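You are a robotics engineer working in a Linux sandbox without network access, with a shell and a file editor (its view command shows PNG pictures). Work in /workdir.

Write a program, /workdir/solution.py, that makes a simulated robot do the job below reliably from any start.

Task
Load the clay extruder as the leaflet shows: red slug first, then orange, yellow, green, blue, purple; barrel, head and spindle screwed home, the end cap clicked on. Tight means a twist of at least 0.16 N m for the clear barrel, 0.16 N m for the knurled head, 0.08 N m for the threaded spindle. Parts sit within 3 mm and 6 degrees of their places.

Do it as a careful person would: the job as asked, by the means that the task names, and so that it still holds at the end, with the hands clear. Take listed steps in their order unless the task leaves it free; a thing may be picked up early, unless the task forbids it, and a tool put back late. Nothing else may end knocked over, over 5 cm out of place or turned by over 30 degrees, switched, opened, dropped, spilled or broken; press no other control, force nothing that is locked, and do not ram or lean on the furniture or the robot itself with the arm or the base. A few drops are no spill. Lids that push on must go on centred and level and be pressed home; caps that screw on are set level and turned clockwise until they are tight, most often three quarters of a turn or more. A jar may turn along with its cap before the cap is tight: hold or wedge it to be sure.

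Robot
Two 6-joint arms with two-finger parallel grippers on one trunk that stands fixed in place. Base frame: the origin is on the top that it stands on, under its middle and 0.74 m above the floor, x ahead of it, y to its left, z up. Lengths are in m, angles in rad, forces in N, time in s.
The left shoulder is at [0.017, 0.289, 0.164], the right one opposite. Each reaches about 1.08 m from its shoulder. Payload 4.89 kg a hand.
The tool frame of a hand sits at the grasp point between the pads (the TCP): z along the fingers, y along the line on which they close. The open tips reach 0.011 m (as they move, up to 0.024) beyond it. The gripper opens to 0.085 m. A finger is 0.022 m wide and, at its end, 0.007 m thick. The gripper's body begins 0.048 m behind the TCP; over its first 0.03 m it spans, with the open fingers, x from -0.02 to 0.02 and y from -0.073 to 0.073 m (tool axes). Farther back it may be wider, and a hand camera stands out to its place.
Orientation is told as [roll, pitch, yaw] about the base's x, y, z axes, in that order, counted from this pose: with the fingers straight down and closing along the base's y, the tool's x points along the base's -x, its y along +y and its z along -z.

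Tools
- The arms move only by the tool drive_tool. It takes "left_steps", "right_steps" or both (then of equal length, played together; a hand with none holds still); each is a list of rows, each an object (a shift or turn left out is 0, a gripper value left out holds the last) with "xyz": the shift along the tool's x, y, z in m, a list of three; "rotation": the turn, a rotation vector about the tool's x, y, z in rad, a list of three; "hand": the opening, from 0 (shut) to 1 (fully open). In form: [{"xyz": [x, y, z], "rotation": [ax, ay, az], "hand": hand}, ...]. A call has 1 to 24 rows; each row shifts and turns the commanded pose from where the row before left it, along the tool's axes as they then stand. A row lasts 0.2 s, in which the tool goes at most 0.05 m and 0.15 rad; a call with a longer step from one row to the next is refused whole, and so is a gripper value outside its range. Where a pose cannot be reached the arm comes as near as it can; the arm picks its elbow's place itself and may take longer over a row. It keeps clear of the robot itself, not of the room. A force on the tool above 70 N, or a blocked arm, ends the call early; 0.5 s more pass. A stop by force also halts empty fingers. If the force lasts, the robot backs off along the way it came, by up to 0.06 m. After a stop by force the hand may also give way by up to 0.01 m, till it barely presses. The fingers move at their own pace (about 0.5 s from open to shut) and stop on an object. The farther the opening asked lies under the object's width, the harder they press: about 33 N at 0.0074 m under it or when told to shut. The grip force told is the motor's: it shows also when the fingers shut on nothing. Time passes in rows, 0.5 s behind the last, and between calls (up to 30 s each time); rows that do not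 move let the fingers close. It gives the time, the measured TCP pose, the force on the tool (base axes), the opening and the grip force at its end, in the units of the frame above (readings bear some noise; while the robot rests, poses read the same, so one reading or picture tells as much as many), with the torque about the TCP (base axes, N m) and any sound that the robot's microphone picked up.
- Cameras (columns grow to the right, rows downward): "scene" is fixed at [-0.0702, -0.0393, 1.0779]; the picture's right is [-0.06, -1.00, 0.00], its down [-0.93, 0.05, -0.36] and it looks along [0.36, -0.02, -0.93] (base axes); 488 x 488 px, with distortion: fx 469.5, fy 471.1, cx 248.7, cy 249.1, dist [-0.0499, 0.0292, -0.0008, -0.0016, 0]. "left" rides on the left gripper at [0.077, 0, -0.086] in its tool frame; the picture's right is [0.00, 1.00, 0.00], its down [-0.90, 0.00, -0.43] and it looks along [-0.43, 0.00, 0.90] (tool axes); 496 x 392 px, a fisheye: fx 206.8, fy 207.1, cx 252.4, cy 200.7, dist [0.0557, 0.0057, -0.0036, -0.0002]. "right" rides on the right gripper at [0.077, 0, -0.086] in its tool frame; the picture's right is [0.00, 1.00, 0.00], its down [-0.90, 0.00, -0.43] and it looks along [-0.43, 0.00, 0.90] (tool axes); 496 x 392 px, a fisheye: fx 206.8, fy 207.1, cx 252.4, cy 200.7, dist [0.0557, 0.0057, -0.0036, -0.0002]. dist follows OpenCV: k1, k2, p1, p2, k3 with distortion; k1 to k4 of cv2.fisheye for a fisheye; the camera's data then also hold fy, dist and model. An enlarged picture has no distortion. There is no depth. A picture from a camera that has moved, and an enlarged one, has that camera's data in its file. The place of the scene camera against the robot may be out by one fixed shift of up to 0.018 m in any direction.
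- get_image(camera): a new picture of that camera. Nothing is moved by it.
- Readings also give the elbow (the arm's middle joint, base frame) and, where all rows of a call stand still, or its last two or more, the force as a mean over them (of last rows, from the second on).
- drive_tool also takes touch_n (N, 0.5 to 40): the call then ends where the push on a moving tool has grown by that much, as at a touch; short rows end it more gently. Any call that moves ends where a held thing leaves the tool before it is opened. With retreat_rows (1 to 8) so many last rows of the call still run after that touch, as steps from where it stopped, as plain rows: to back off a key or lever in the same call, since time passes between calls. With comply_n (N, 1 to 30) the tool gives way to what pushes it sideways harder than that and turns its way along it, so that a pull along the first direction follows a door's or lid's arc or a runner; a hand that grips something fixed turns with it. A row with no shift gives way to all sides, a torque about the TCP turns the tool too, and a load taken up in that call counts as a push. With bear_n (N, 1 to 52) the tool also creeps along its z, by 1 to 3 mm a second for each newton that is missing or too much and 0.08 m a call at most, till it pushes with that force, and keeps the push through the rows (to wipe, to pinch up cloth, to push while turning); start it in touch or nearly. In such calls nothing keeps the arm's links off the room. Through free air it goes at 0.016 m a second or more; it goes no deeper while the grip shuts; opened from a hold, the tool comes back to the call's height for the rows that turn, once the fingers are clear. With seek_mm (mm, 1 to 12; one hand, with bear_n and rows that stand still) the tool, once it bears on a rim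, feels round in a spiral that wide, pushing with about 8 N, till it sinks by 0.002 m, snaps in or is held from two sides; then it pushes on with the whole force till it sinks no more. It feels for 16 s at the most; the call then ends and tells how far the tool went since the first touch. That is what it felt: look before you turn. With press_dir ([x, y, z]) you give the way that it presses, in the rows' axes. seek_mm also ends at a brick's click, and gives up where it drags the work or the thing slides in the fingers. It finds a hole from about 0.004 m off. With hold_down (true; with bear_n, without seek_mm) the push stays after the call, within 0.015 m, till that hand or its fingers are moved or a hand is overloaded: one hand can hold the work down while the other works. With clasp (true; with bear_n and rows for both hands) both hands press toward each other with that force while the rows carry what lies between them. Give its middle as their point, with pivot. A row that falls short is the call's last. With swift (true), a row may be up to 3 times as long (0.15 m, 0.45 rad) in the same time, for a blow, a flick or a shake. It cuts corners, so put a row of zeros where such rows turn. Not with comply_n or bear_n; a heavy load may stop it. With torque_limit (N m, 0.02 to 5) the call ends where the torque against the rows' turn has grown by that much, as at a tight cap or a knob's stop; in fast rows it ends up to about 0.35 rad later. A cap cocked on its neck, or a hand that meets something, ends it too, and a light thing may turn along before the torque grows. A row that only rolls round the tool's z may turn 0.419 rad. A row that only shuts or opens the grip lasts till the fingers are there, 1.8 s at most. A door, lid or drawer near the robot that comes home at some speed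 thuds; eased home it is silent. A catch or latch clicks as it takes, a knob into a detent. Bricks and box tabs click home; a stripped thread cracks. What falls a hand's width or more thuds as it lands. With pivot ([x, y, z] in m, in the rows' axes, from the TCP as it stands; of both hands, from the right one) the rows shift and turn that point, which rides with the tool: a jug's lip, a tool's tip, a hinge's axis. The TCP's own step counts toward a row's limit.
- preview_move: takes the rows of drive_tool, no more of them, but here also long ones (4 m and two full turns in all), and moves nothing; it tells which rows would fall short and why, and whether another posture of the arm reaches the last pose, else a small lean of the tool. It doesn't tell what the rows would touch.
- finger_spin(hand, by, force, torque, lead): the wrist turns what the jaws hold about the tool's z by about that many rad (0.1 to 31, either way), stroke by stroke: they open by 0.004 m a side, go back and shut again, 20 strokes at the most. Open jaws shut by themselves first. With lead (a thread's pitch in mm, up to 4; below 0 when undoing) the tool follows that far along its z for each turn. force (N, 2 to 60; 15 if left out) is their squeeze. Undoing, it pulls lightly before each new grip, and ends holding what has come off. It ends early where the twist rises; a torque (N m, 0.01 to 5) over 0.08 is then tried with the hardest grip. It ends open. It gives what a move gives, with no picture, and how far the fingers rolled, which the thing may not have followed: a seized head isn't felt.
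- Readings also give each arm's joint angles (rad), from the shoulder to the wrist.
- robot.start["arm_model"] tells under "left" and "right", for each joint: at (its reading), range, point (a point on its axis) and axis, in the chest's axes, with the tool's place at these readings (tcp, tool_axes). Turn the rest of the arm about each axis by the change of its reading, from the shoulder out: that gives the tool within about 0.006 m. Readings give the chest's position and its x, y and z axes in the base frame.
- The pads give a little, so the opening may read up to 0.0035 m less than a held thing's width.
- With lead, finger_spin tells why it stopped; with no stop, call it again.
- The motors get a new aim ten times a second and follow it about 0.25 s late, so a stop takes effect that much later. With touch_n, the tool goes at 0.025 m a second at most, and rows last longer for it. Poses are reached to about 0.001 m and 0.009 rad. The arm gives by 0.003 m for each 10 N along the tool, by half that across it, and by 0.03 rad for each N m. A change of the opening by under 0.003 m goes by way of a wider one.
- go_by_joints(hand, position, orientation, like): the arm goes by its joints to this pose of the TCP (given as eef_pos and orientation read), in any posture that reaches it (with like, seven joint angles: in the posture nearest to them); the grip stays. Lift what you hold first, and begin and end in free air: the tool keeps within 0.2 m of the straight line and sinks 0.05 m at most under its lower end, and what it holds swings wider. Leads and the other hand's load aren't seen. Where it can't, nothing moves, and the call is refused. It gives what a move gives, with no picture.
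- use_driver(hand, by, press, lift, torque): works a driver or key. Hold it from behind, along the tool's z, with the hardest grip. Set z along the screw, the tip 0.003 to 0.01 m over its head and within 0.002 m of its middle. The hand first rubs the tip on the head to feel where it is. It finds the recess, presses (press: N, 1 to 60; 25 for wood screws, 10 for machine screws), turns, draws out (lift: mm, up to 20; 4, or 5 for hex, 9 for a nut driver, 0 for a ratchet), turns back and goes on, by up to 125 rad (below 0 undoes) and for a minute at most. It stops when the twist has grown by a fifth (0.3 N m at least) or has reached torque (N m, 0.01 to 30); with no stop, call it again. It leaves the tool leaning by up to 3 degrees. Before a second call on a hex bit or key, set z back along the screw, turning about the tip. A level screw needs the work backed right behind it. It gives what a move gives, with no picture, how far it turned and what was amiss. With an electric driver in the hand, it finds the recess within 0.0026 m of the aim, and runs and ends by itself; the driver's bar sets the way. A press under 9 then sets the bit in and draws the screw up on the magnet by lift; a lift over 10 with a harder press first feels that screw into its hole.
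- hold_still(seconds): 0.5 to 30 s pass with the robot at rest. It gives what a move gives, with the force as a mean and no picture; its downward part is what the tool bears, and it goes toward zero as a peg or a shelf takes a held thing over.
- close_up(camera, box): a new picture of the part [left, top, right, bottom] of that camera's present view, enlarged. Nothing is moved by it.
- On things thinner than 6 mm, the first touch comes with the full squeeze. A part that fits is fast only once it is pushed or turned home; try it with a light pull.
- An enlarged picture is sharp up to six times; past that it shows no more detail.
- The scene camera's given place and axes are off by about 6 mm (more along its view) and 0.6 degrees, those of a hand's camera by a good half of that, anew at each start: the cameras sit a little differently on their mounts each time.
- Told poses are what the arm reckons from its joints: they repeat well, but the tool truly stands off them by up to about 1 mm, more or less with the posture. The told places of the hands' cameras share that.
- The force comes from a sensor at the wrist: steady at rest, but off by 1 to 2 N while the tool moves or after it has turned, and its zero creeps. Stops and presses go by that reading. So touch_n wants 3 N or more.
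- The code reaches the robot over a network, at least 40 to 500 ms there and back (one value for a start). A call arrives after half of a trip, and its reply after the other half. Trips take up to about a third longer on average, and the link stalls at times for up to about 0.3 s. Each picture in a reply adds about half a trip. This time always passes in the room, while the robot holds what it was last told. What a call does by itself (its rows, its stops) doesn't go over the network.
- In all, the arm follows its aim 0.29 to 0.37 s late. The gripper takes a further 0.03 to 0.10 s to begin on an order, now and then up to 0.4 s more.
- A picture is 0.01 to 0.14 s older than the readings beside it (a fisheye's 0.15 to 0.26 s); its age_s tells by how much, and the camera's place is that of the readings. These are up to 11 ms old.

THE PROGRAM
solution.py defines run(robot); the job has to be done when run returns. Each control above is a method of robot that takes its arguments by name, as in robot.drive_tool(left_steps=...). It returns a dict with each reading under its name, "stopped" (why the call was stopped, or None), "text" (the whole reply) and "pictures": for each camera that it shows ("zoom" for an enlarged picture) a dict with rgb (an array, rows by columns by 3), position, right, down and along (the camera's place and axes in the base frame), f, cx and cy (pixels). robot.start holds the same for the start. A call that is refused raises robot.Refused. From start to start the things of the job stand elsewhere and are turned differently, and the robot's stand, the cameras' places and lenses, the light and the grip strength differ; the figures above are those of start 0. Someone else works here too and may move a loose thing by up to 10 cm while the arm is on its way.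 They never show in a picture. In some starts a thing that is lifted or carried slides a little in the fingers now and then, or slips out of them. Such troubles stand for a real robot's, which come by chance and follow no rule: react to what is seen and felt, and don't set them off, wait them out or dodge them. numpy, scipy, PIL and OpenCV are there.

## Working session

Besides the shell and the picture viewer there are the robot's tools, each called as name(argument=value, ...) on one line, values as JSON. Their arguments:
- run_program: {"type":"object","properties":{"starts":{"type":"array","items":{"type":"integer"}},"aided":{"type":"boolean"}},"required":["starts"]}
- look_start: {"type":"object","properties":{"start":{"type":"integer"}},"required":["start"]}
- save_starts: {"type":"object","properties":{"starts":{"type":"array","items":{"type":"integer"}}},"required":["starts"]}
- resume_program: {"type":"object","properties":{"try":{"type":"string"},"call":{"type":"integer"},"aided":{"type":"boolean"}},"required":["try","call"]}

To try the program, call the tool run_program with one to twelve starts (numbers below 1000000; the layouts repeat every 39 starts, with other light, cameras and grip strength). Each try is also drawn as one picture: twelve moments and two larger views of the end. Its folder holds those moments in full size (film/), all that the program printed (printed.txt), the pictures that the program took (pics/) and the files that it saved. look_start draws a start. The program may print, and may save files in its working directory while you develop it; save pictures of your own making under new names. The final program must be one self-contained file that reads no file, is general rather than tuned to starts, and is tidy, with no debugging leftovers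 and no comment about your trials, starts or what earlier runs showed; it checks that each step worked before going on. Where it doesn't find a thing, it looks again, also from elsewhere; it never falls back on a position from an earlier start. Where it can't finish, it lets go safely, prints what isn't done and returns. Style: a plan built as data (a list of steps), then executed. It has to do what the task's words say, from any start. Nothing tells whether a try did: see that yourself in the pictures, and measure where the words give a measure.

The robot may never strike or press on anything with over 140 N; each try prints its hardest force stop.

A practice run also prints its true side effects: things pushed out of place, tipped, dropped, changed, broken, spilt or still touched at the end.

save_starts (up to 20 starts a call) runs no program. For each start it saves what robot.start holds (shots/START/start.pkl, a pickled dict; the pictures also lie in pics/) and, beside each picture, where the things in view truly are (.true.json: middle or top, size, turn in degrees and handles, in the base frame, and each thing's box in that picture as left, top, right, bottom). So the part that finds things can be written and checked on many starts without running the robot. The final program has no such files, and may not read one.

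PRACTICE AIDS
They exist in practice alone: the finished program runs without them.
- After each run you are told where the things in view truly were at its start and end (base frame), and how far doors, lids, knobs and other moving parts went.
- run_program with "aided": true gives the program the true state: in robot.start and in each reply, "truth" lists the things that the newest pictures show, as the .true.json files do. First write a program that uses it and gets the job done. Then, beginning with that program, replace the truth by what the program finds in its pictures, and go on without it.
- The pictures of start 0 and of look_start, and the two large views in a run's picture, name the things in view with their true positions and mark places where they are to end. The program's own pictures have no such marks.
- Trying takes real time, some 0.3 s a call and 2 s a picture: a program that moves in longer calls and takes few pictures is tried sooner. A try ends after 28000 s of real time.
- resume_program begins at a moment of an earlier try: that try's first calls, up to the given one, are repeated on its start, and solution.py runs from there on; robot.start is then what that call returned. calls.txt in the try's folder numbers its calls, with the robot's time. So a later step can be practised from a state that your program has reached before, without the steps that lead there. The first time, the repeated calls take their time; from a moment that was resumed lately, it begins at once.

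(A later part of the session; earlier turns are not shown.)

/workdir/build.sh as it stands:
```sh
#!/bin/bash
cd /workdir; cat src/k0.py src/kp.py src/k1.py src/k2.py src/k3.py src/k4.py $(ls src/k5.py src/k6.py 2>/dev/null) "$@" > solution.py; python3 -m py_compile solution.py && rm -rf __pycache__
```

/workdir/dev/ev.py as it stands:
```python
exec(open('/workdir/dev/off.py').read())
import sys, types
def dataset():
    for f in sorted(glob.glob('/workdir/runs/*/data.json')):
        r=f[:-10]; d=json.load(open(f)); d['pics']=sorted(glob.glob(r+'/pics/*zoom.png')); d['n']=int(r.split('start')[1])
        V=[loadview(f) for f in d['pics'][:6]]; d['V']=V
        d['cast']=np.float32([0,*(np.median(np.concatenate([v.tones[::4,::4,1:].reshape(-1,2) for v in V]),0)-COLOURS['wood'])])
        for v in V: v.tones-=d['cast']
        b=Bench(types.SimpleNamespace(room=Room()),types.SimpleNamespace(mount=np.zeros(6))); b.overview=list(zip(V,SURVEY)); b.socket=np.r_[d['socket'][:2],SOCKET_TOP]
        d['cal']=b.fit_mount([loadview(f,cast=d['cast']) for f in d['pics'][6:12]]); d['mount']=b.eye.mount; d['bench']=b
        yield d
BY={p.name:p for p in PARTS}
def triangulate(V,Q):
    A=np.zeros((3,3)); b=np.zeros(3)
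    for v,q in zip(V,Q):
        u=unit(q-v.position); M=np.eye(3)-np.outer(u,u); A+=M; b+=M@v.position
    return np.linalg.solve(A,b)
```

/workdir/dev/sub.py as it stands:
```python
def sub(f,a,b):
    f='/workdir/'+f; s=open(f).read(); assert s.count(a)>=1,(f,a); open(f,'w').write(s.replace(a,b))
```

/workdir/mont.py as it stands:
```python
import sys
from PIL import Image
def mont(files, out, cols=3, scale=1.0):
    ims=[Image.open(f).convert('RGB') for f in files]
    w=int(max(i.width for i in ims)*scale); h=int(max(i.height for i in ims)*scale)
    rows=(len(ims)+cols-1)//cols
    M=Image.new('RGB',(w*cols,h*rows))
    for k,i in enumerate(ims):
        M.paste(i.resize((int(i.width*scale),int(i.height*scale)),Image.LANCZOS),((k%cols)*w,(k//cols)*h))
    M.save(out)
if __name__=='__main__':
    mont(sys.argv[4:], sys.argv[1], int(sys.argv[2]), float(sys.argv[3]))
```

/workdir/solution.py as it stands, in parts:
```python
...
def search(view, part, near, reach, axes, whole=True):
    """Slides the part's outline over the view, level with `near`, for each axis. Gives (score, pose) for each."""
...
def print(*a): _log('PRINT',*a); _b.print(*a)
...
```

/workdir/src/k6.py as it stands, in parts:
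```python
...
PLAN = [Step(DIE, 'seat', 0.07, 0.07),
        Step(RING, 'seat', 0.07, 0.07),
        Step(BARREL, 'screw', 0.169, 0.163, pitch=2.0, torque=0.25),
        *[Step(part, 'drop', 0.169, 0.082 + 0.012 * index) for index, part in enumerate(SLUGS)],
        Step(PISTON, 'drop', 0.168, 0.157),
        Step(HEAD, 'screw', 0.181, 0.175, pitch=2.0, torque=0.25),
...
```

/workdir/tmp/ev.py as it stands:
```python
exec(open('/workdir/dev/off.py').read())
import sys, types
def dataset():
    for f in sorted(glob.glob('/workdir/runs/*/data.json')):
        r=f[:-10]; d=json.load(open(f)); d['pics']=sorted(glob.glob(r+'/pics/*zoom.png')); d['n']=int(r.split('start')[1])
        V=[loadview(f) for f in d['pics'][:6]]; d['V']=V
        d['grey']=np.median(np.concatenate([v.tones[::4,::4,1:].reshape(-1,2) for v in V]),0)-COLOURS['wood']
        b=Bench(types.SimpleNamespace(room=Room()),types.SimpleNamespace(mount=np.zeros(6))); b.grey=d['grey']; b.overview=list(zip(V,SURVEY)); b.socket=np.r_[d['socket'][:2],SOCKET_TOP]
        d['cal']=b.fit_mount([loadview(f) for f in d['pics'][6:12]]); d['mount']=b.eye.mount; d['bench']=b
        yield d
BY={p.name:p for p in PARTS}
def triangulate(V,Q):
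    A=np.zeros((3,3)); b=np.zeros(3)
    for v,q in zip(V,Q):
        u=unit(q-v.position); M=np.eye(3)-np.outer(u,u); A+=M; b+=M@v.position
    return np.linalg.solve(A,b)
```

run_program(starts=[0,3], aided=true)

```text
start 0: the program ran to its end; ended at 1037 s after 566 calls; force stops 0; side effects: none; picture: runs/024_start0/film.png
truly, at the start (base frame, m): brass die middle [0.221, 0.259, 0.006], turned 63.0 degrees; seal ring middle [0.362, 0.103, 0.004], turned -172.0 degrees; red clay slug middle [0.316, -0.115, 0.006], turned -15.0 degrees; orange clay slug middle [0.211, 0.064, 0.006], turned -71.0 degrees; yellow clay slug middle [0.07, -0.263, 0.006], turned 34.0 degrees; green clay slug middle [0.106, -0.088, 0.006], turned 66.0 degrees; blue clay slug middle [0.326, -0.054, 0.006], turned -92.0 degrees; purple clay slug middle [0.327, 0.038, 0.006], turned -13.0 degrees; white piston middle [0.308, 0.2, 0.008], turned 56.0 degrees; hand wheel middle [0.324, -0.379, 0.006], turned 117.0 degrees; clear barrel middle [0.135, 0.132, 0.056], turned 0.0 degrees; knurled head middle [0.319, 0.334, 0.011], turned 106.0 degrees; threaded spindle middle [0.298, -0.217, 0.058], turned -65.0 degrees; teal end cap middle [0.148, -0.066, 0.008], turned -61.0 degrees; extruder leaflet middle [0.513, -0.102, 0.133], turned -92.0 degrees
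truly, at the end (base frame, m): brass die middle [0.21, -0.05, 0.065], turned 48.0 degrees; seal ring middle [0.21, -0.05, 0.066], turned -171.0 degrees; red clay slug middle [0.211, -0.05, 0.076], turned 3.0 degrees; orange clay slug middle [0.209, -0.05, 0.088], turned -84.0 degrees; blue clay slug middle [0.209, -0.05, 0.124], turned -83.0 degrees; purple clay slug middle [0.21, -0.05, 0.136], turned -6.0 degrees; white piston middle [0.21, -0.05, 0.15], turned 44.0 degrees; hand wheel middle [0.21, -0.051, 0.25], turned -168.0 degrees; clear barrel middle [0.21, -0.05, 0.108], turned -14.0 degrees; knurled head middle [0.21, -0.05, 0.164], turned -101.0 degrees; threaded spindle middle [0.21, -0.05, 0.213], turned -31.0 degrees; teal end cap middle [0.21, -0.05, 0.264], turned -36.0 degrees; drilled pine block middle [0.298, -0.217, 0.018], turned -65.0 degrees; white glazed tile middle [0.18, -0.25, 0.003], turned -90.0 degrees; extruder leaflet middle [0.513, -0.102, 0.133], turned -92.0 degrees; gear cover middle [0.18, 0.38, 0.013], turned -90.0 degrees
the fingers missed the end cap

start 3: the program ran to its end; ended at 1065 s after 565 calls; force stops 0; side effects: none; picture: runs/024_start3/film.png
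truly, at the start (base frame, m): brass die middle [0.154, 0.113, 0.006], turned 25.0 degrees; seal ring middle [0.301, 0.174, 0.004], turned 147.0 degrees; red clay slug middle [0.444, -0.099, 0.006], turned 53.0 degrees; orange clay slug middle [0.218, -0.115, 0.006], turned -144.0 degrees; yellow clay slug middle [0.326, -0.139, 0.014], turned -93.0 degrees; green clay slug middle [0.149, -0.266, 0.006], turned -64.0 degrees; blue clay slug middle [0.235, -0.009, 0.006], turned -74.0 degrees; purple clay slug middle [0.419, -0.363, 0.006], turned 93.0 degrees; white piston middle [0.324, 0.089, 0.008], turned 3.0 degrees; hand wheel middle [0.51, -0.255, 0.006], turned -104.0 degrees; clear barrel middle [0.296, 0.009, 0.056], turned -116.0 degrees; knurled head middle [0.181, 0.027, 0.011], turned -110.0 degrees; threaded spindle middle [0.395, -0.211, 0.058], turned -88.0 degrees; teal end cap middle [0.359, -0.001, 0.008], turned -43.0 degrees; extruder leaflet middle [0.592, 0.017, 0.133], turned -85.0 degrees; white glazed tile middle [0.28, -0.3, 0.003], turned -90.0 degrees
truly, at the end (base frame, m): brass die middle [0.31, -0.1, 0.065], turned -3.0 degrees; seal ring middle [0.311, -0.1, 0.066], turned 117.0 degrees; red clay slug middle [0.31, -0.1, 0.076], turned 63.0 degrees; orange clay slug middle [0.309, -0.099, 0.088], turned -136.0 degrees; yellow clay slug middle [0.31, -0.099, 0.1], turned -100.0 degrees; green clay slug middle [0.31, -0.1, 0.112], turned -55.0 degrees; blue clay slug middle [0.31, -0.1, 0.124], turned -89.0 degrees; purple clay slug middle [0.31, -0.1, 0.136], turned 135.0 degrees; white piston middle [0.31, -0.099, 0.15], turned -12.0 degrees; hand wheel middle [0.31, -0.1, 0.25], turned -78.0 degrees; clear barrel middle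 [0.31, -0.1, 0.108], turned -131.0 degrees; knurled head middle [0.31, -0.1, 0.164], turned -144.0 degrees; threaded spindle middle [0.31, -0.1, 0.213], turned -70.0 degrees; teal end cap middle [0.31, -0.1, 0.264], turned -43.0 degrees; drilled pine block middle [0.395, -0.211, 0.018], turned -88.0 degrees; white glazed tile middle [0.28, -0.3, 0.003], turned -90.0 degrees
```

```bash
cd /workdir
cut -c1-260 runs/024_start0/log.txt
```

```text
  93.3   examine barrel pic 15 q 0.82 [0.1353 0.1315 0.1113] err [ 0.7 -0.  -0.2] tilt 0/0 z [0.0, 0.111]
 102.6   examine spindle pic 17 q 0.70 [ 0.2991 -0.2177  0.0861] err [ 1.  -1.4 -2.4] tilt 1/0 z [0.006, 0.109]
 102.6 prepared [ 0.2107 -0.0506  0.0607] [-0.0026  0.0007  0.0067  0.0039  0.0004 -0.0041] {'blue slug': [0.33, -0.05], 'piston': [0.31, 0.2], 'head': [0.32, 0.33], 'red slug': [0.32, -0.11], 'purple slug': [0.33, 0.04], 'end cap': [0.15, -0.07], 'hand wheel'
 111.0   examine yellow slug pic 19 q 0.91 [ 0.071  -0.2635  0.011 ] err [ 0.9 -0.8 -1. ] tilt 2/0 z [0.0, 0.012]
 116.3   glance yellow slug pic 20 q 0.96 moved [-0.2  0.2  0. ] before err [ 1.  -0.5  0. ] tilt 0/0 z [0.0, 0.012] | after err [ 0.9 -0.4  0. ] til
 124.1   picked yellow slug call 71 square False held [-0.0019  0.      0.0179] lean 0.524 op 0.0211 F [0.0, 0.0, -0.6]
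 135.1    call 75 drive_tool [ 0.3064 -0.3031  0.0284] F [-0.3, -0.2, 1.0] op 0.0211 stopped in row 15 : TOUCH; 
 138.0   set down call 77 [ 0.3281 -0.3161  0.0716]
 149.6   examine end cap pic 22 q 0.89 [ 0.1487 -0.0663  0.0127] err [ 0.8 -0.3 -2.8] tilt 0/0 z [0.0, 0.015]
 153.0   glance end cap pic 23 q 0.82 moved [-1.  -0.3 -0. ] before err [ 0.7 -0.3 -0.5] tilt 0/0 z [0.0, 0.015] | after err [-0.3 -0.6 -0.5] til
 159.9   picked end cap call 93 square True held [ 0.0002 -0.      0.0143] lean -0.002 op 0.0179 F [0.4, 0.1, -0.6]
 168.6    call 97 drive_tool [0.2605 0.1409 0.029 ] F [-0.8, 0.6, 0.8] op 0.0179 stopped in row 15 : TOUCH; 
 171.5   set down call 99 [0.2602 0.1406 0.0795]
 179.2   examine die pic 25 q 0.91 [0.2221 0.258  0.0083] err [ 1.  -1.  -3.2] tilt 1/0 z [0.0, 0.011]
 183.3   glance die pic 26 q 0.93 moved [-0.9  0.4 -0. ] before err [ 1.1 -1.  -0.5] tilt 0/0 z [0.0, 0.011] | after err [ 0.2 -0.6 -0.5] til
 190.1   picked die call 113 square True held [ 0.0002 -0.      0.0182] lean -0.002 op 0.0218 F [0.3, -0.5, -0.4]
 194.0   glance die pic 27 q 0.81 moved [ 0.2  0.4 -0. ] before err [ 0.4 -0.6  0.4] tilt 0/0 z [0.085, 0.096] | after err [ 0.6 -0.1  0.4] til
 200.5    call 121 drive_tool [ 0.2108 -0.0508  0.0884] F [-0.1, 0.6, 0.9] op 0.0218 stopped in row 6 : TOUCH; 
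 200.5   lowered call 121 face-rests 0.2 xy [ 0. -0.]
 209.9   inspect die pic 29 q 0.91 off [-0.1 -0.7 -2.2] err [ 0.7 -1.4 -2.7] tilt 1/0 z [0.059, 0.07] [0.21, -0.05, 0.065]
 209.9 DONE die call 129 cpu 35
 217.2   examine seal ring pic 31 q 0.84 [0.362  0.1026 0.0073] err [ 0.  -0.4 -0.7] tilt 0/0 z [0.0, 0.008]
 220.7   glance seal ring pic 32 q 0.84 moved [-0.4  0.4  0. ] before err [ 0.  -0.4  0. ] tilt 0/0 z [0.0, 0.008] | after err [-0.3 -0.   0. ] til
 228.1   picked seal ring call 143 square True held [ 0.0002 -0.      0.0185] lean 0.001 op 0.0282 F [0.6, -0.4, -0.6]
 231.6   glance seal ring pic 33 q 0.78 moved [-0.8  0.3  0. ] before err [ 0.3 -0.2  0.2] tilt 0/0 z [0.095, 0.103] | after err [-0.4  0.1  0.2] til
 238.6    call 151 drive_tool [ 0.2106 -0.051   0.0886] F [-0.8, 0.2, 0.2] op 0.0282 stopped in row 9 : TOUCH; 
 238.6   lowered call 151 face-rests 0.1 xy [-0.2 -0.2]
 248.6   inspect seal ring pic 35 q 0.80 off [ 0.1 -0.9 -2. ] err [ 0.8 -0.5 -2. ] tilt 0/0 z [0.062, 0.07] [0.21, -0.051, 0.066]
 248.6 DONE seal ring call 159 cpu 37
 255.9   examine barrel pic 37 q 0.88 [0.1354 0.1314 0.1116] err [ 1.  -0.3  0.1] tilt 0/0 z [0.0, 0.111]
 259.4   glance barrel pic 38 q 0.94 moved [-0.8  0.2  0.1] before err [ 0.4 -0.6 -0.5] tilt 0/0 z [0.0, 0.111] | after err [-0.4 -0.4 -0.4] til
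 267.1   picked barrel call 173 square True held [ 0.0004 -0.     -0.0043] lean 0.000 op 0.0285 F [-0.2, 0.3, -1.4]
 270.4   glance barrel pic 39 q 0.88 moved [-0.5 -0.   0. ] before err [ 0.1 -0.3  0.3] tilt 0/0 z [0.094, 0.206] | after err [-0.3 -0.4  0.3] til
 274.9    call 178 drive_tool [ 0.2107 -0.0503  0.1655] F [-0.2, 0.0, 0.4] op 0.0282 stopped in row 11 : TOUCH; 
 274.9   lowered call 178 face-rests 0.8 xy [-0.3  0.6]
 336.7    call 179 finger_spin [ 0.21   -0.0498  0.1596] F [-0.2, 0.4, 0.3] op 0.0429 fingers rolled: 16.755 | strokes: 6
 360.3    call 180 finger_spin [ 0.2101 -0.0496  0.1586] F [-0.4, 0.9, 0.2] op 0.0419 fingers rolled: 1.833 | strokes: 3 | stopped: the twist at the wrist rose to the torque asked for
 370.7   inspect barrel pic 41 q 0.86 off [ 0.5 -0.9 -0.2] err [ 0.6 -1.1 -0.7] tilt 0/0 z [0.052, 0.163] [0.21, -0.05, 0.108]
 370.7 DONE barrel call 188 cpu 39
 377.8   examine red slug pic 43 q 0.91 [ 0.317  -0.1157  0.0112] err [ 1.1 -0.7 -0.8] tilt 1/0 z [0.0, 0.012]
 382.1   glance red slug pic 44 q 0.92 moved [-0.5 -0.1  0. ] before err [ 1.  -0.7  0. ] tilt 0/0 z [0.0, 0.012] | after err [ 0.5 -0.8  0. ] til
 388.9   picked red slug call 202 square True held [0.0003 0.     0.0187] lean 0.000 op 0.0211 F [-0.9, 0.3, -0.5]
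 393.7   glance red slug pic 45 q 0.68 moved [ 0.1 -1.8  0. ] before err [0.4 0.2 0.3] tilt 0/1 z [0.188, 0.201] | after err [ 0.5 -1.6  0.3] til
 398.9    call 209 drive_tool [ 0.2105 -0.0503  0.1872] F [-0.4, 0.4, 0.5] op 0.0211 stopped in row 9 : TOUCH; 
 398.9   lowered call 209 face-rests -0.5 xy [-0.5  0.2]
 408.3   inspect red slug pic 47 q 0.79 off [-0.4 -0.1 -2. ] err [ 0.3 -0.7 -2. ] tilt 0/0 z [0.07, 0.082] [0.21, -0.05, 0.076]
 408.3 DONE red slug call 217 cpu 41
 415.3   examine orange slug pic 49 q 0.85 [0.2114 0.0632 0.0108] err [ 0.3 -0.7 -1.2] tilt 1/0 z [0.0, 0.012]
 418.8   glance orange slug pic 50 q 0.88 moved [-0.9  0.   0. ] before err [ 0.4 -0.8  0. ] tilt 0/0 z [0.0, 0.012] | after err [-0.4 -0.8  0. ] til
 425.8   picked orange slug call 231 square True held [-0.0001  0.      0.0183] lean 0.002 op 0.0211 F [-0.3, 0.5, -0.2]
 430.5   glance orange slug pic 51 q 0.69 moved [-0.2 -1.   0. ] before err [0.2 0.7 0.4] tilt 0/0 z [0.188, 0.2] | after err [-0.  -0.4  0.4] til
 435.5    call 238 drive_tool [ 0.2103 -0.0503  0.1873] F [-0.6, 0.7, 0.8] op 0.0211 stopped in row 8 : TOUCH; 
 435.5   lowered call 238 face-rests 0.0 xy [-0.3  0.3]
 444.9   inspect orange slug pic 53 q 0.83 off [ 0.5 -0.6 -1.8] err [ 0.2 -1.2 -1.8] tilt 0/0 z [0.082, 0.094] [0.211, -0.05, 0.088]
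 444.9 DONE orange slug call 246 cpu 43
 452.5   examine yellow slug pic 55 q 0.91 [ 0.3015 -0.3007  0.0117] err [ 1.5 -0.7 -0.3] tilt 0/0 z [0.0, 0.012]
 457.0   glance yellow slug pic 56 q 0.93 moved [-0.4 -0.6  0. ] before err [ 1.5 -0.7  0. ] tilt 0/0 z [0.0, 0.012] | after err [ 1.1 -1.3  0. ] til
 463.8   picked yellow slug call 260 square True held [-0.0005  0.      0.0177] lean 0.000 op 0.0211 F [0.1, -0.1, -0.2]
 469.1   glance yellow slug pic 57 q 0.65 moved [ 1.3 -1.4  0. ] before err [ 0.2 -0.5 -0.1] tilt 0/0 z [0.188, 0.2] | after err [ 1.4 -1.9 -0.1] til
 473.2    call 266 drive_tool [ 0.2107 -0.0511  0.1873] F [-0.1, 0.1, 0.1] op 0.0211 stopped in row 8 : TOUCH; 
 473.2   lowered call 266 face-rests 0.6 xy [0.1 0. ]
 478.8    MOVED orange clay slug [0.211, -0.05, 0.088] -> [0.209, -0.05, 0.088] 0
 482.6   inspect yellow slug pic 59 q 0.84 off [-0.8  0.3 -2.1] err [ 1.  -0.4 -2.1] tilt 1/0 z [0.094, 0.106] [0.209, -0.05, 0.1]
 482.6 DONE yellow slug call 274 cpu 45
 494.8   examine green slug pic 61 q 0.90 [ 0.1071 -0.0884  0.0107] err [ 1.1 -0.3 -1.3] tilt 0/0 z [0.0, 0.012]
 498.2   glance green slug pic 62 q 0.89 moved [ 0.4 -0.2  0. ] before err [ 1.1 -0.4  0. ] tilt 0/0 z [0.0, 0.012] | after err [ 1.5 -0.6  0. ] til
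 507.8   picked green slug call 294 square True held [0.0006 0.     0.0184] lean -0.002 op 0.0211 F [-0.2, -0.2, -0.1]
 512.6   glance green slug pic 63 q 0.66 moved [ 0.3 -0.7  0. ] before err [ 1.7 -1.2  0.1] tilt 0/0 z [0.188, 0.2] | after err [ 2.  -1.9  0.1] til
 519.5    call 303 drive_tool [ 0.2104 -0.0501  0.1874] F [0.3, -0.4, 0.6] op 0.0211 stopped in row 8 : TOUCH; 
 519.5   lowered call 303 face-rests 0.0 xy [0. 0.]
 529.1   inspect green slug pic 65 q 0.82 off [ 0.4  0.1 -1.9] err [ 1.1 -0.5 -1.9] tilt 0/0 z [0.106, 0.118] [0.21, -0.05, 0.112]
 529.1 DONE green slug call 311 cpu 47
 536.7   examine blue slug pic 67 q 0.94 [ 0.3269 -0.0552  0.0115] err [ 0.9 -1.3 -0.5] tilt 0/0 z [0.0, 0.012]
 540.1   glance blue slug pic 68 q 0.94 moved [-0.1 -0.6  0. ] before err [ 0.9 -1.2  0. ] tilt 0/0 z [0.0, 0.012] | after err [ 0.8 -1.8  0. ] til
 546.9   picked blue slug call 325 square True held [-0.0001  0.      0.0175] lean 0.000 op 0.0211 F [0.0, 0.2, -0.1]
 551.7   glance blue slug pic 69 q 0.70 moved [ 1.2 -0.9  0. ] before err [-0.2 -1.1  0.7] tilt 0/1 z [0.187, 0.199] | after err [ 1.  -2.   0.7] til
 558.6    call 334 drive_tool [ 0.2106 -0.0508  0.1872] F [0.5, 0.0, 1.6] op 0.0211 stopped in row 8 : TOUCH; 
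 558.6   lowered call 334 face-rests 0.7 xy [-0.  -0.1]
 568.1   inspect blue slug pic 71 q 0.71 off [-0.4 -0.2 -2. ] err [ 1.3 -0.8 -2. ] tilt 0/0 z [0.118, 0.13] [0.209, -0.05, 0.124]
 568.1 DONE blue slug call 342 cpu 49
 575.5   examine purple slug pic 73 q 0.95 [0.3275 0.0377 0.0113] err [ 0.5 -0.2 -0.7] tilt 0/0 z [0.0, 0.012]
 578.9   glance purple slug pic 74 q 0.95 moved [ 0.1 -0.5  0. ] before err [ 0.5 -0.3  0. ] tilt 0/0 z [0.0, 0.012] | after err [ 0.6 -0.8  0. ] til
 585.8   picked purple slug call 356 square True held [0.0002 0.     0.0186] lean -0.000 op 0.0211 F [0.0, -0.7, -0.4]
 590.3   glance purple slug pic 75 q 0.68 moved [ 0.9 -0.5  0. ] before err [-0.1 -1.8  0.6] tilt 0/0 z [0.188, 0.2] | after err [ 0.8 -2.3  0.6] til
 595.5    call 363 drive_tool [ 0.2108 -0.0505  0.1872] F [-0.6, -0.4, 0.5] op 0.0211 stopped in row 9 : TOUCH; 
 595.5   lowered call 363 face-rests -0.4 xy [ 0.1 -0.1]
 604.9   inspect purple slug pic 77 q 0.57 off [ 0.3 -0.3 -2.2] err [ 1.  -0.9 -2.2] tilt 0/0 z [0.13, 0.142] [0.21, -0.05, 0.136]
 604.9 DONE purple slug call 371 cpu 52
 612.2   examine piston pic 79 q 0.86 [0.3091 0.199  0.0143] err [ 1.  -0.8 -0.7] tilt 2/0 z [0.0, 0.016]
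 615.8   glance piston pic 80 q 0.82 moved [ 0.2 -0.4 -0. ] before err [ 1.1 -1.   0. ] tilt 0/0 z [0.0, 0.016] | after err [ 1.3 -1.4 -0. ] til
 622.7   picked piston call 385 square True held [ 0.0003 -0.      0.0197] lean 0.002 op 0.0218 F [-0.2, 0.0, -0.6]
 626.6   glance piston pic 81 q 0.35 moved [ 3.2 -3.6  0. ] before err [ 0.4 -1.8 -0. ] tilt 0/1 z [0.188, 0.204] | after err [ 3.6 -5.4  0. ] til
 631.3    call 390 drive_tool [ 0.2106 -0.0504  0.1872] F [-0.4, -0.6, 0.2] op 0.0218 stopped in row 11 : TOUCH; 
 631.3   lowered call 390 face-rests -0.5 xy [-0.1 -0.1]
 640.9   inspect piston pic 83 q 0.76 off [ 0.6  0.3 -1.9] err [ 1.1 -0.8 -1.9] tilt 4/0 z [0.142, 0.158] [0.21, -0.049, 0.15]
 640.9 DONE piston call 398 cpu 54
 648.6   examine head pic 85 q 0.90 [0.3192 0.3334 0.0207] err [ 0.1 -0.6 -1.3] tilt 0/0 z [0.0, 0.022]
 654.1   glance head pic 86 q 0.90 moved [ 0.5 -1.   0. ] before err [ 0.2 -0.6  0. ] tilt 0/0 z [0.0, 0.022] | after err [ 0.8 -1.6  0. ] til
 662.6   picked head call 413 square True held [-0.0002 -0.      0.0063] lean 0.000 op 0.0371 F [0.1, -0.4, -1.6]
 667.1   glance head pic 87 q 0.77 moved [1.1 0.2 0. ] before err [-0.4 -1.9  0.1] tilt 0/1 z [0.187, 0.209] | after err [ 0.8 -1.7  0.1] til
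 672.7    call 420 drive_tool [ 0.2104 -0.0518  0.1876] F [-4.6, -3.6, -3.6] op 0.0371 stopped in row 7 : TOUCH; 
 672.7   lowered call 420 face-rests 0.3 xy [-0.3 -1. ]
 738.2    call 421 finger_spin [ 0.2095 -0.0495  0.1844] F [-0.6, -1.0, 0.2] op 0.0557 fingers rolled: 19.024 | strokes: 7
 763.7    call 422 finger_spin [ 0.21   -0.0494  0.1843] F [0.1, -1.0, 0.2] op 0.0557 fingers rolled: 2.251 | strokes: 3 | stopped: the twist at the wrist rose to the torque asked for
 773.9   inspect head pic 89 q 0.89 off [ 0.2 -0.7 -1.1] err [ 0.8 -1.2 -1.1] tilt 0/0 z [0.153, 0.175] [0.21, -0.05, 0.164]
 773.9 DONE head call 430 cpu 56
 781.1   examine spindle pic 91 q 0.70 [ 0.2992 -0.2181  0.0864] err [ 0.7 -1.1 -2.1] tilt 0/0 z [0.006, 0.109]
 784.9   glance spindle pic 92 q 0.65 moved [-0.9  0.1 -0. ] before err [ 1.2 -1.1 -0.5] tilt 0/0 z [0.006, 0.109] | after err [ 0.3 -1.1 -0.5] til
 792.0   picked spindle call 444 square True held [0.0001 0.     0.0135] lean 0.002 op 0.0221 F [0.0, -0.1, -1.6]
 796.8   glance spindle pic 93 q 0.40 moved [-0.3 -2.4 -0. ] before err [0.1 0.5 0.2] tilt 0/1 z [0.2, 0.303] | after err [-0.2 -2.   0.2] til
 800.9    call 450 drive_tool [ 0.2112 -0.05    0.266 ] F [-1.0, 0.2, 0.7] op 0.0221 stopped in row 8 : TOUCH; 
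 800.9   lowered call 450 face-rests -0.5 xy [0.3 0.6]
 861.5    call 451 finger_spin [ 0.2103 -0.0497  0.2569] F [-1.1, -0.1, 0.4] op 0.0326 fingers rolled: 17.802 | strokes: 7
 883.6    call 452 finger_spin [ 0.2106 -0.0496  0.2565] F [-1.0, -0.7, 0.2] op 0.0326 fingers rolled: 1.082 | strokes: 3 | stopped: the twist at the wrist rose to the torque asked for
 893.0   inspect spindle pic 95 q 0.68 off [ 0.1 -0.1 -2.2] err [ 1.1 -1.3 -1.7] tilt 1/0 z [0.162, 0.265] [0.21, -0.05, 0.213]
 893.0 DONE spindle call 460 cpu 58
 900.8   examine hand wheel pic 97 q 0.79 [ 0.3255 -0.3801  0.01  ] err [ 1.5 -1.1 -2. ] tilt 0/0 z [0.0, 0.012]
 904.5   glance hand wheel pic 98 q 0.76 moved [-0.5 -0.3 -0.1] before err [ 1.5 -1.1  0. ] tilt 0/0 z [0.0, 0.012] | after err [ 1.  -1.4 -0.1] til
 914.0   picked hand wheel call 476 square True held [0.     0.     0.0122] lean -0.000 op 0.0531 F [-0.2, -0.3, -0.5]
 920.0   glance hand wheel pic 99 q 0.57 moved [ 0.8 -3.  -0.1] before err [-0.6  1.2  0.3] tilt 0/0 z [0.289, 0.301] | after err [ 0.2 -1.8  0.2] til
 926.9    call 483 drive_tool [ 0.2101 -0.0497  0.268 ] F [-0.7, 0.6, 0.2] op 0.0531 stopped in row 17 : TOUCH; 
 926.9   lowered call 483 face-rests -0.2 xy [-0.6  0.9]
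 937.0   inspect hand wheel pic 101 q 0.76 off [ 0.4 -0.7 -2.3] err [ 1.  -0.2 -2.3] tilt 0/0 z [0.244, 0.256] [0.21, -0.051, 0.25]
 937.0 DONE hand wheel call 491 cpu 60
 944.3   examine end cap pic 103 q 0.89 [0.2616 0.1401 0.012 ] err [ 0.6 -1.  -3.5] tilt 0/0 z [0.0, 0.015]
 948.0   glance end cap pic 104 q 0.83 moved [ 0.8 -1.1 -0. ] before err [ 0.6 -0.9 -0.5] tilt 0/0 z [0.0, 0.015] | after err [ 1.4 -2.  -0.5] til
 953.2 PRINT the fingers missed the end cap
 960.3    MOVED teal end cap [0.261, 0.141, 0.008] -> [0.34, 0.087, 0.008] 0
 963.6   examine end cap pic 106 q 0.00 [0.2726 0.1166 0.0728] err [-69.9  33.7  59.1] tilt 40/0 z [0.0, 0.015]
 975.8   examine end cap pic 109 q 0.90 [0.3409 0.0861 0.0129] err [ 0.9 -0.9 -2.6] tilt 0/0 z [0.0, 0.015]
 980.9   glance end cap pic 110 q 0.85 moved [ 0.3 -0.8 -0. ] before err [ 0.9 -0.9 -0.5] tilt 0/0 z [0.0, 0.015] | after err [ 1.2 -1.7 -0.5] til
 987.8   picked end cap call 529 square False held [-0.0008 -0.      0.0145] lean 0.174 op 0.0179 F [0.0, 0.5, 0.1]
 993.6    call 531 drive_tool [0.3395 0.1214 0.0293] F [-0.5, 0.8, 0.4] op 0.0179 stopped in row 15 : TOUCH; 
 996.5   set down call 533 [0.3371 0.1298 0.0787]
1002.6   examine end cap pic 112 q 0.89 [0.3405 0.1206 0.0123] err [ 0.4 -0.5 -3.2] tilt 0/0 z [0.0, 0.015]
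1006.0   glance end cap pic 113 q 0.82 moved [ 0.3 -1.3 -0. ] before err [ 0.5 -0.4 -0.5] tilt 0/0 z [0.0, 0.015] | after err [ 0.7 -1.7 -0.5] til
1013.8   picked end cap call 548 square True held [0.0003 0.     0.0136] lean 0.000 op 0.0176 F [-0.2, -0.1, -0.6]
1019.0   glance end cap pic 114 q 0.61 moved [1.1 0.2 0. ] before err [ 0.7 -2.6  0.3] tilt 0/1 z [0.29, 0.305] | after err [ 1.8 -2.4  0.3] til
1026.1    call 557 drive_tool [ 0.2106 -0.0512  0.2862] F [0.1, -0.4, 1.3] op 0.0176 stopped in row 9 : TOUCH; 
1026.1   lowered call 557 face-rests 0.6 xy [-0.1 -0.9]
1027.6    call 558 drive_tool [ 0.2105 -0.0517  0.2848] F [0.7, -1.3, -0.5] op 0.0179 heard: snap | stopped in row 4 : TOUCH; 
1037.1   inspect end cap pic 116 q 0.81 off [ 0.3 -0.1 -3.5] err [ 1.1 -0.8 -4. ] tilt 0/0 z [0.256, 0.271] [0.21, -0.05, 0.264]
1037.1 DONE end cap call 566 cpu 68
```

```bash
cd /workdir && ls -la --time-style=full-iso runs/024_start0/pics | sed -n '4p;$p'; ls -la --time-style=full-iso runs/024_start0 runs/024_start3 solution.py | cut -c24-; cat > sm.py <<'E'
import sys,re,glob
import numpy as np
for r in sys.argv[1:]:
  for d in sorted(glob.glob('/workdir/runs/'+r+'*')):
    L=open(d+'/log.txt').read().split('\n'); print('==',d,L[-2][:60]); held=False
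    for l in L:
        show='PRINT' in l or ('MOVED' in l and not re.search(r'-> \[[^\]]*, 0\.(0[7-9]|1)\d*\] 0$',l)) or ('call' in l and 'drive_tool' in l and 'TOUCH' not in l)
        if 'picked' in l: held=True
        if 'examine' in l:
            held=False
            show=float(re.search(r'q ([\d.]+)',l).group(1))<0.66
        if 'glance' in l:
            m=re.search(r'before err \[([^\]]*)\] tilt (\d+)/(\d+)',l)
            if held and m and (np.abs(np.array(m.group(1).split(),float)).max()>2.6 or int(m.group(3))>2): show=True
            if not held and float(re.search(r'q ([\d.]+)',l).group(1))<0.6: show=True
        if 'lowered' in l and abs(float(re.search(r'rests (\S+)',l).group(1)))>1.5: show=True
        if 'inspect' in l:
            m=re.search(r'q ([\d.]+) off \[([^\]]*)\]',l)
            if m and (float(m.group(1))<0.55 or np.abs(np.array(m.group(2).split(),float)).max()>3.6): show=True
        if show: print(l[:250])
E
python3 sm.py 024; python3 mont.py tmp/a.png 6 0.5 $(for i in 27 29 33 35 39 41 45 46 47 70 71 77 81 82 83 87 89 93 95 99 101 114 115 116; do ls runs/024_start0/pics/*zoom.png | sed -n "$((i-1))p"; done)
```

```text
-rw-r--r-- 1 agent agent    272 1970-01-01 00:00:00.000000000 +0000 000_left.json
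-rw-r--r-- 1 agent agent 337760 1970-01-01 00:00:00.000000000 +0000 613_zoom.png
t 69157 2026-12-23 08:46:20.236492230 +0000 solution.py



nt    4096 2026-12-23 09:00:06.068002696 +0000 .
nt    4096 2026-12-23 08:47:08.796037602 +0000 ..
nt   12659 1970-01-01 00:00:00.000000000 +0000 calls.txt
nt    4096 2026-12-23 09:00:06.008002699 +0000 film
nt 1130467 1970-01-01 00:00:00.000000000 +0000 film.png
nt   15878 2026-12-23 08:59:33.576004155 +0000 log.txt
nt   12288 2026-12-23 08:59:33.339870193 +0000 pics
nt      31 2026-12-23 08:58:32.536421886 +0000 printed.txt
nt   69157 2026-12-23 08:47:08.803058806 +0000 solution.py



nt    4096 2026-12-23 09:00:03.488002812 +0000 .
nt    4096 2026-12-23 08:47:08.796037602 +0000 ..
nt   12661 1970-01-01 00:00:00.000000000 +0000 calls.txt
nt    4096 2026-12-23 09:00:03.440002814 +0000 film
nt 1263140 1970-01-01 00:00:00.000000000 +0000 film.png
nt   18092 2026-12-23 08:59:33.428004162 +0000 log.txt
nt   12288 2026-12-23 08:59:33.267819524 +0000 pics
nt       0 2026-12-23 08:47:08.452032092 +0000 printed.txt
nt   69157 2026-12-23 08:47:08.081974926 +0000 solution.py
== /workdir/runs/024_start0 1037.1 DONE end cap call 566 cpu 68
 953.2 PRINT the fingers missed the end cap
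 960.3    MOVED teal end cap [0.261, 0.141, 0.008] -> [0.34, 0.087, 0.008] 0
 963.6   examine end cap pic 106 q 0.00 [0.2726 0.1166 0.0728] err [-69.9  33.7  59.1] tilt 40/0 z [0.0, 0.015]
== /workdir/runs/024_start3 1064.4 DONE end cap call 565 cpu 66
  36.5    MOVED thumb nut [0.315, 0.407, 0.009] -> [0.245, 0.407, 0.009] 0
 225.6   lowered call 137 face-rests 1.6 xy [-0.3 -0. ]
 239.4    MOVED thumb nut [0.245, 0.407, 0.009] -> [0.315, 0.407, 0.009] 0
 437.2    call 232 drive_tool [ 0.3097 -0.1012  0.1871] F [1.5, 2.2, 0.0] op 0.0213 the right tool went since the first touch: [-0.0014, -0.0015, -0.004] | stopped in row 3 : it sank and bears again, or is held from two sides; the commanded pose is n
 484.8    call 266 drive_tool [ 0.3099 -0.1017  0.187 ] F [0.8, 1.0, 1.2] op 0.0213 the right tool went since the first touch: [-0.0014, -0.0016, -0.004] | stopped in row 3 : it sank and bears again, or is held from two sides; the commanded pose is n
 530.8    call 299 drive_tool [ 0.309  -0.0996  0.1869] F [1.9, 0.8, 0.9] op 0.0213 the right tool went since the first touch: [-0.0019, -0.0005, -0.0035] | stopped in row 3 : it sank and bears again, or is held from two sides; the commanded pose is 
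 573.1    call 328 drive_tool [ 0.3095 -0.1011  0.1869] F [0.9, 1.0, 0.9] op 0.0213 the right tool went since the first touch: [-0.0013, -0.0016, 0.0001] | stopped in row 3 : it sank and bears again, or is held from two sides; the commanded pose is n
 621.2    call 363 drive_tool [ 0.3096 -0.1019  0.1868] F [0.1, 1.1, 0.1] op 0.0213 the right tool went since the first touch: [-0.0014, -0.002, 0.0002] | stopped in row 3 : it sank and bears again, or is held from two sides; the commanded pose is no
 672.6    call 398 drive_tool [ 0.3092 -0.1002  0.187 ] F [1.4, 0.8, 0.6] op 0.0213 the right tool went since the first touch: [-0.0019, -0.0006, 0.0002] | stopped in row 3 : it sank and bears again, or is held from two sides; the commanded pose is n
 686.3    MOVED thumb nut [0.315, 0.407, 0.009] -> [0.245, 0.407, 0.009] 0
 714.0    call 428 drive_tool [ 0.3101 -0.0992  0.1869] F [-0.4, 0.8, 1.3] op 0.0216 the right tool went since the first touch: [-0.0011, -0.0003, -0.0087] | stopped in row 3 : it sank and bears again, or is held from two sides; the commanded pose is
 760.0    call 461 drive_tool [ 0.3102 -0.0992  0.1865] F [-0.4, 0.8, 0.1] op 0.0387 the right tool went since the first touch: [-0.0009, -0.0006, -0.0026] | stopped in row 3 : it sank and bears again, or is held from two sides; the commanded pose is
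1005.5    call 522 drive_tool [ 0.3096 -0.1012  0.268 ] F [2.5, 0.7, -0.9] op 0.0519 the right tool went since the first touch: [-0.001, -0.0021, -0.0003] | stopped in row 3 : it sank and bears again, or is held from two sides; the commanded pose is 
1053.4    call 556 drive_tool [ 0.3089 -0.1005  0.2866] F [1.6, 2.4, 0.3] op 0.018 the right tool went since the first touch: [-0.002, -0.0019, 0.0004] | stopped in row 3 : it sank and bears again, or is held from two sides; the commanded pose is now
```

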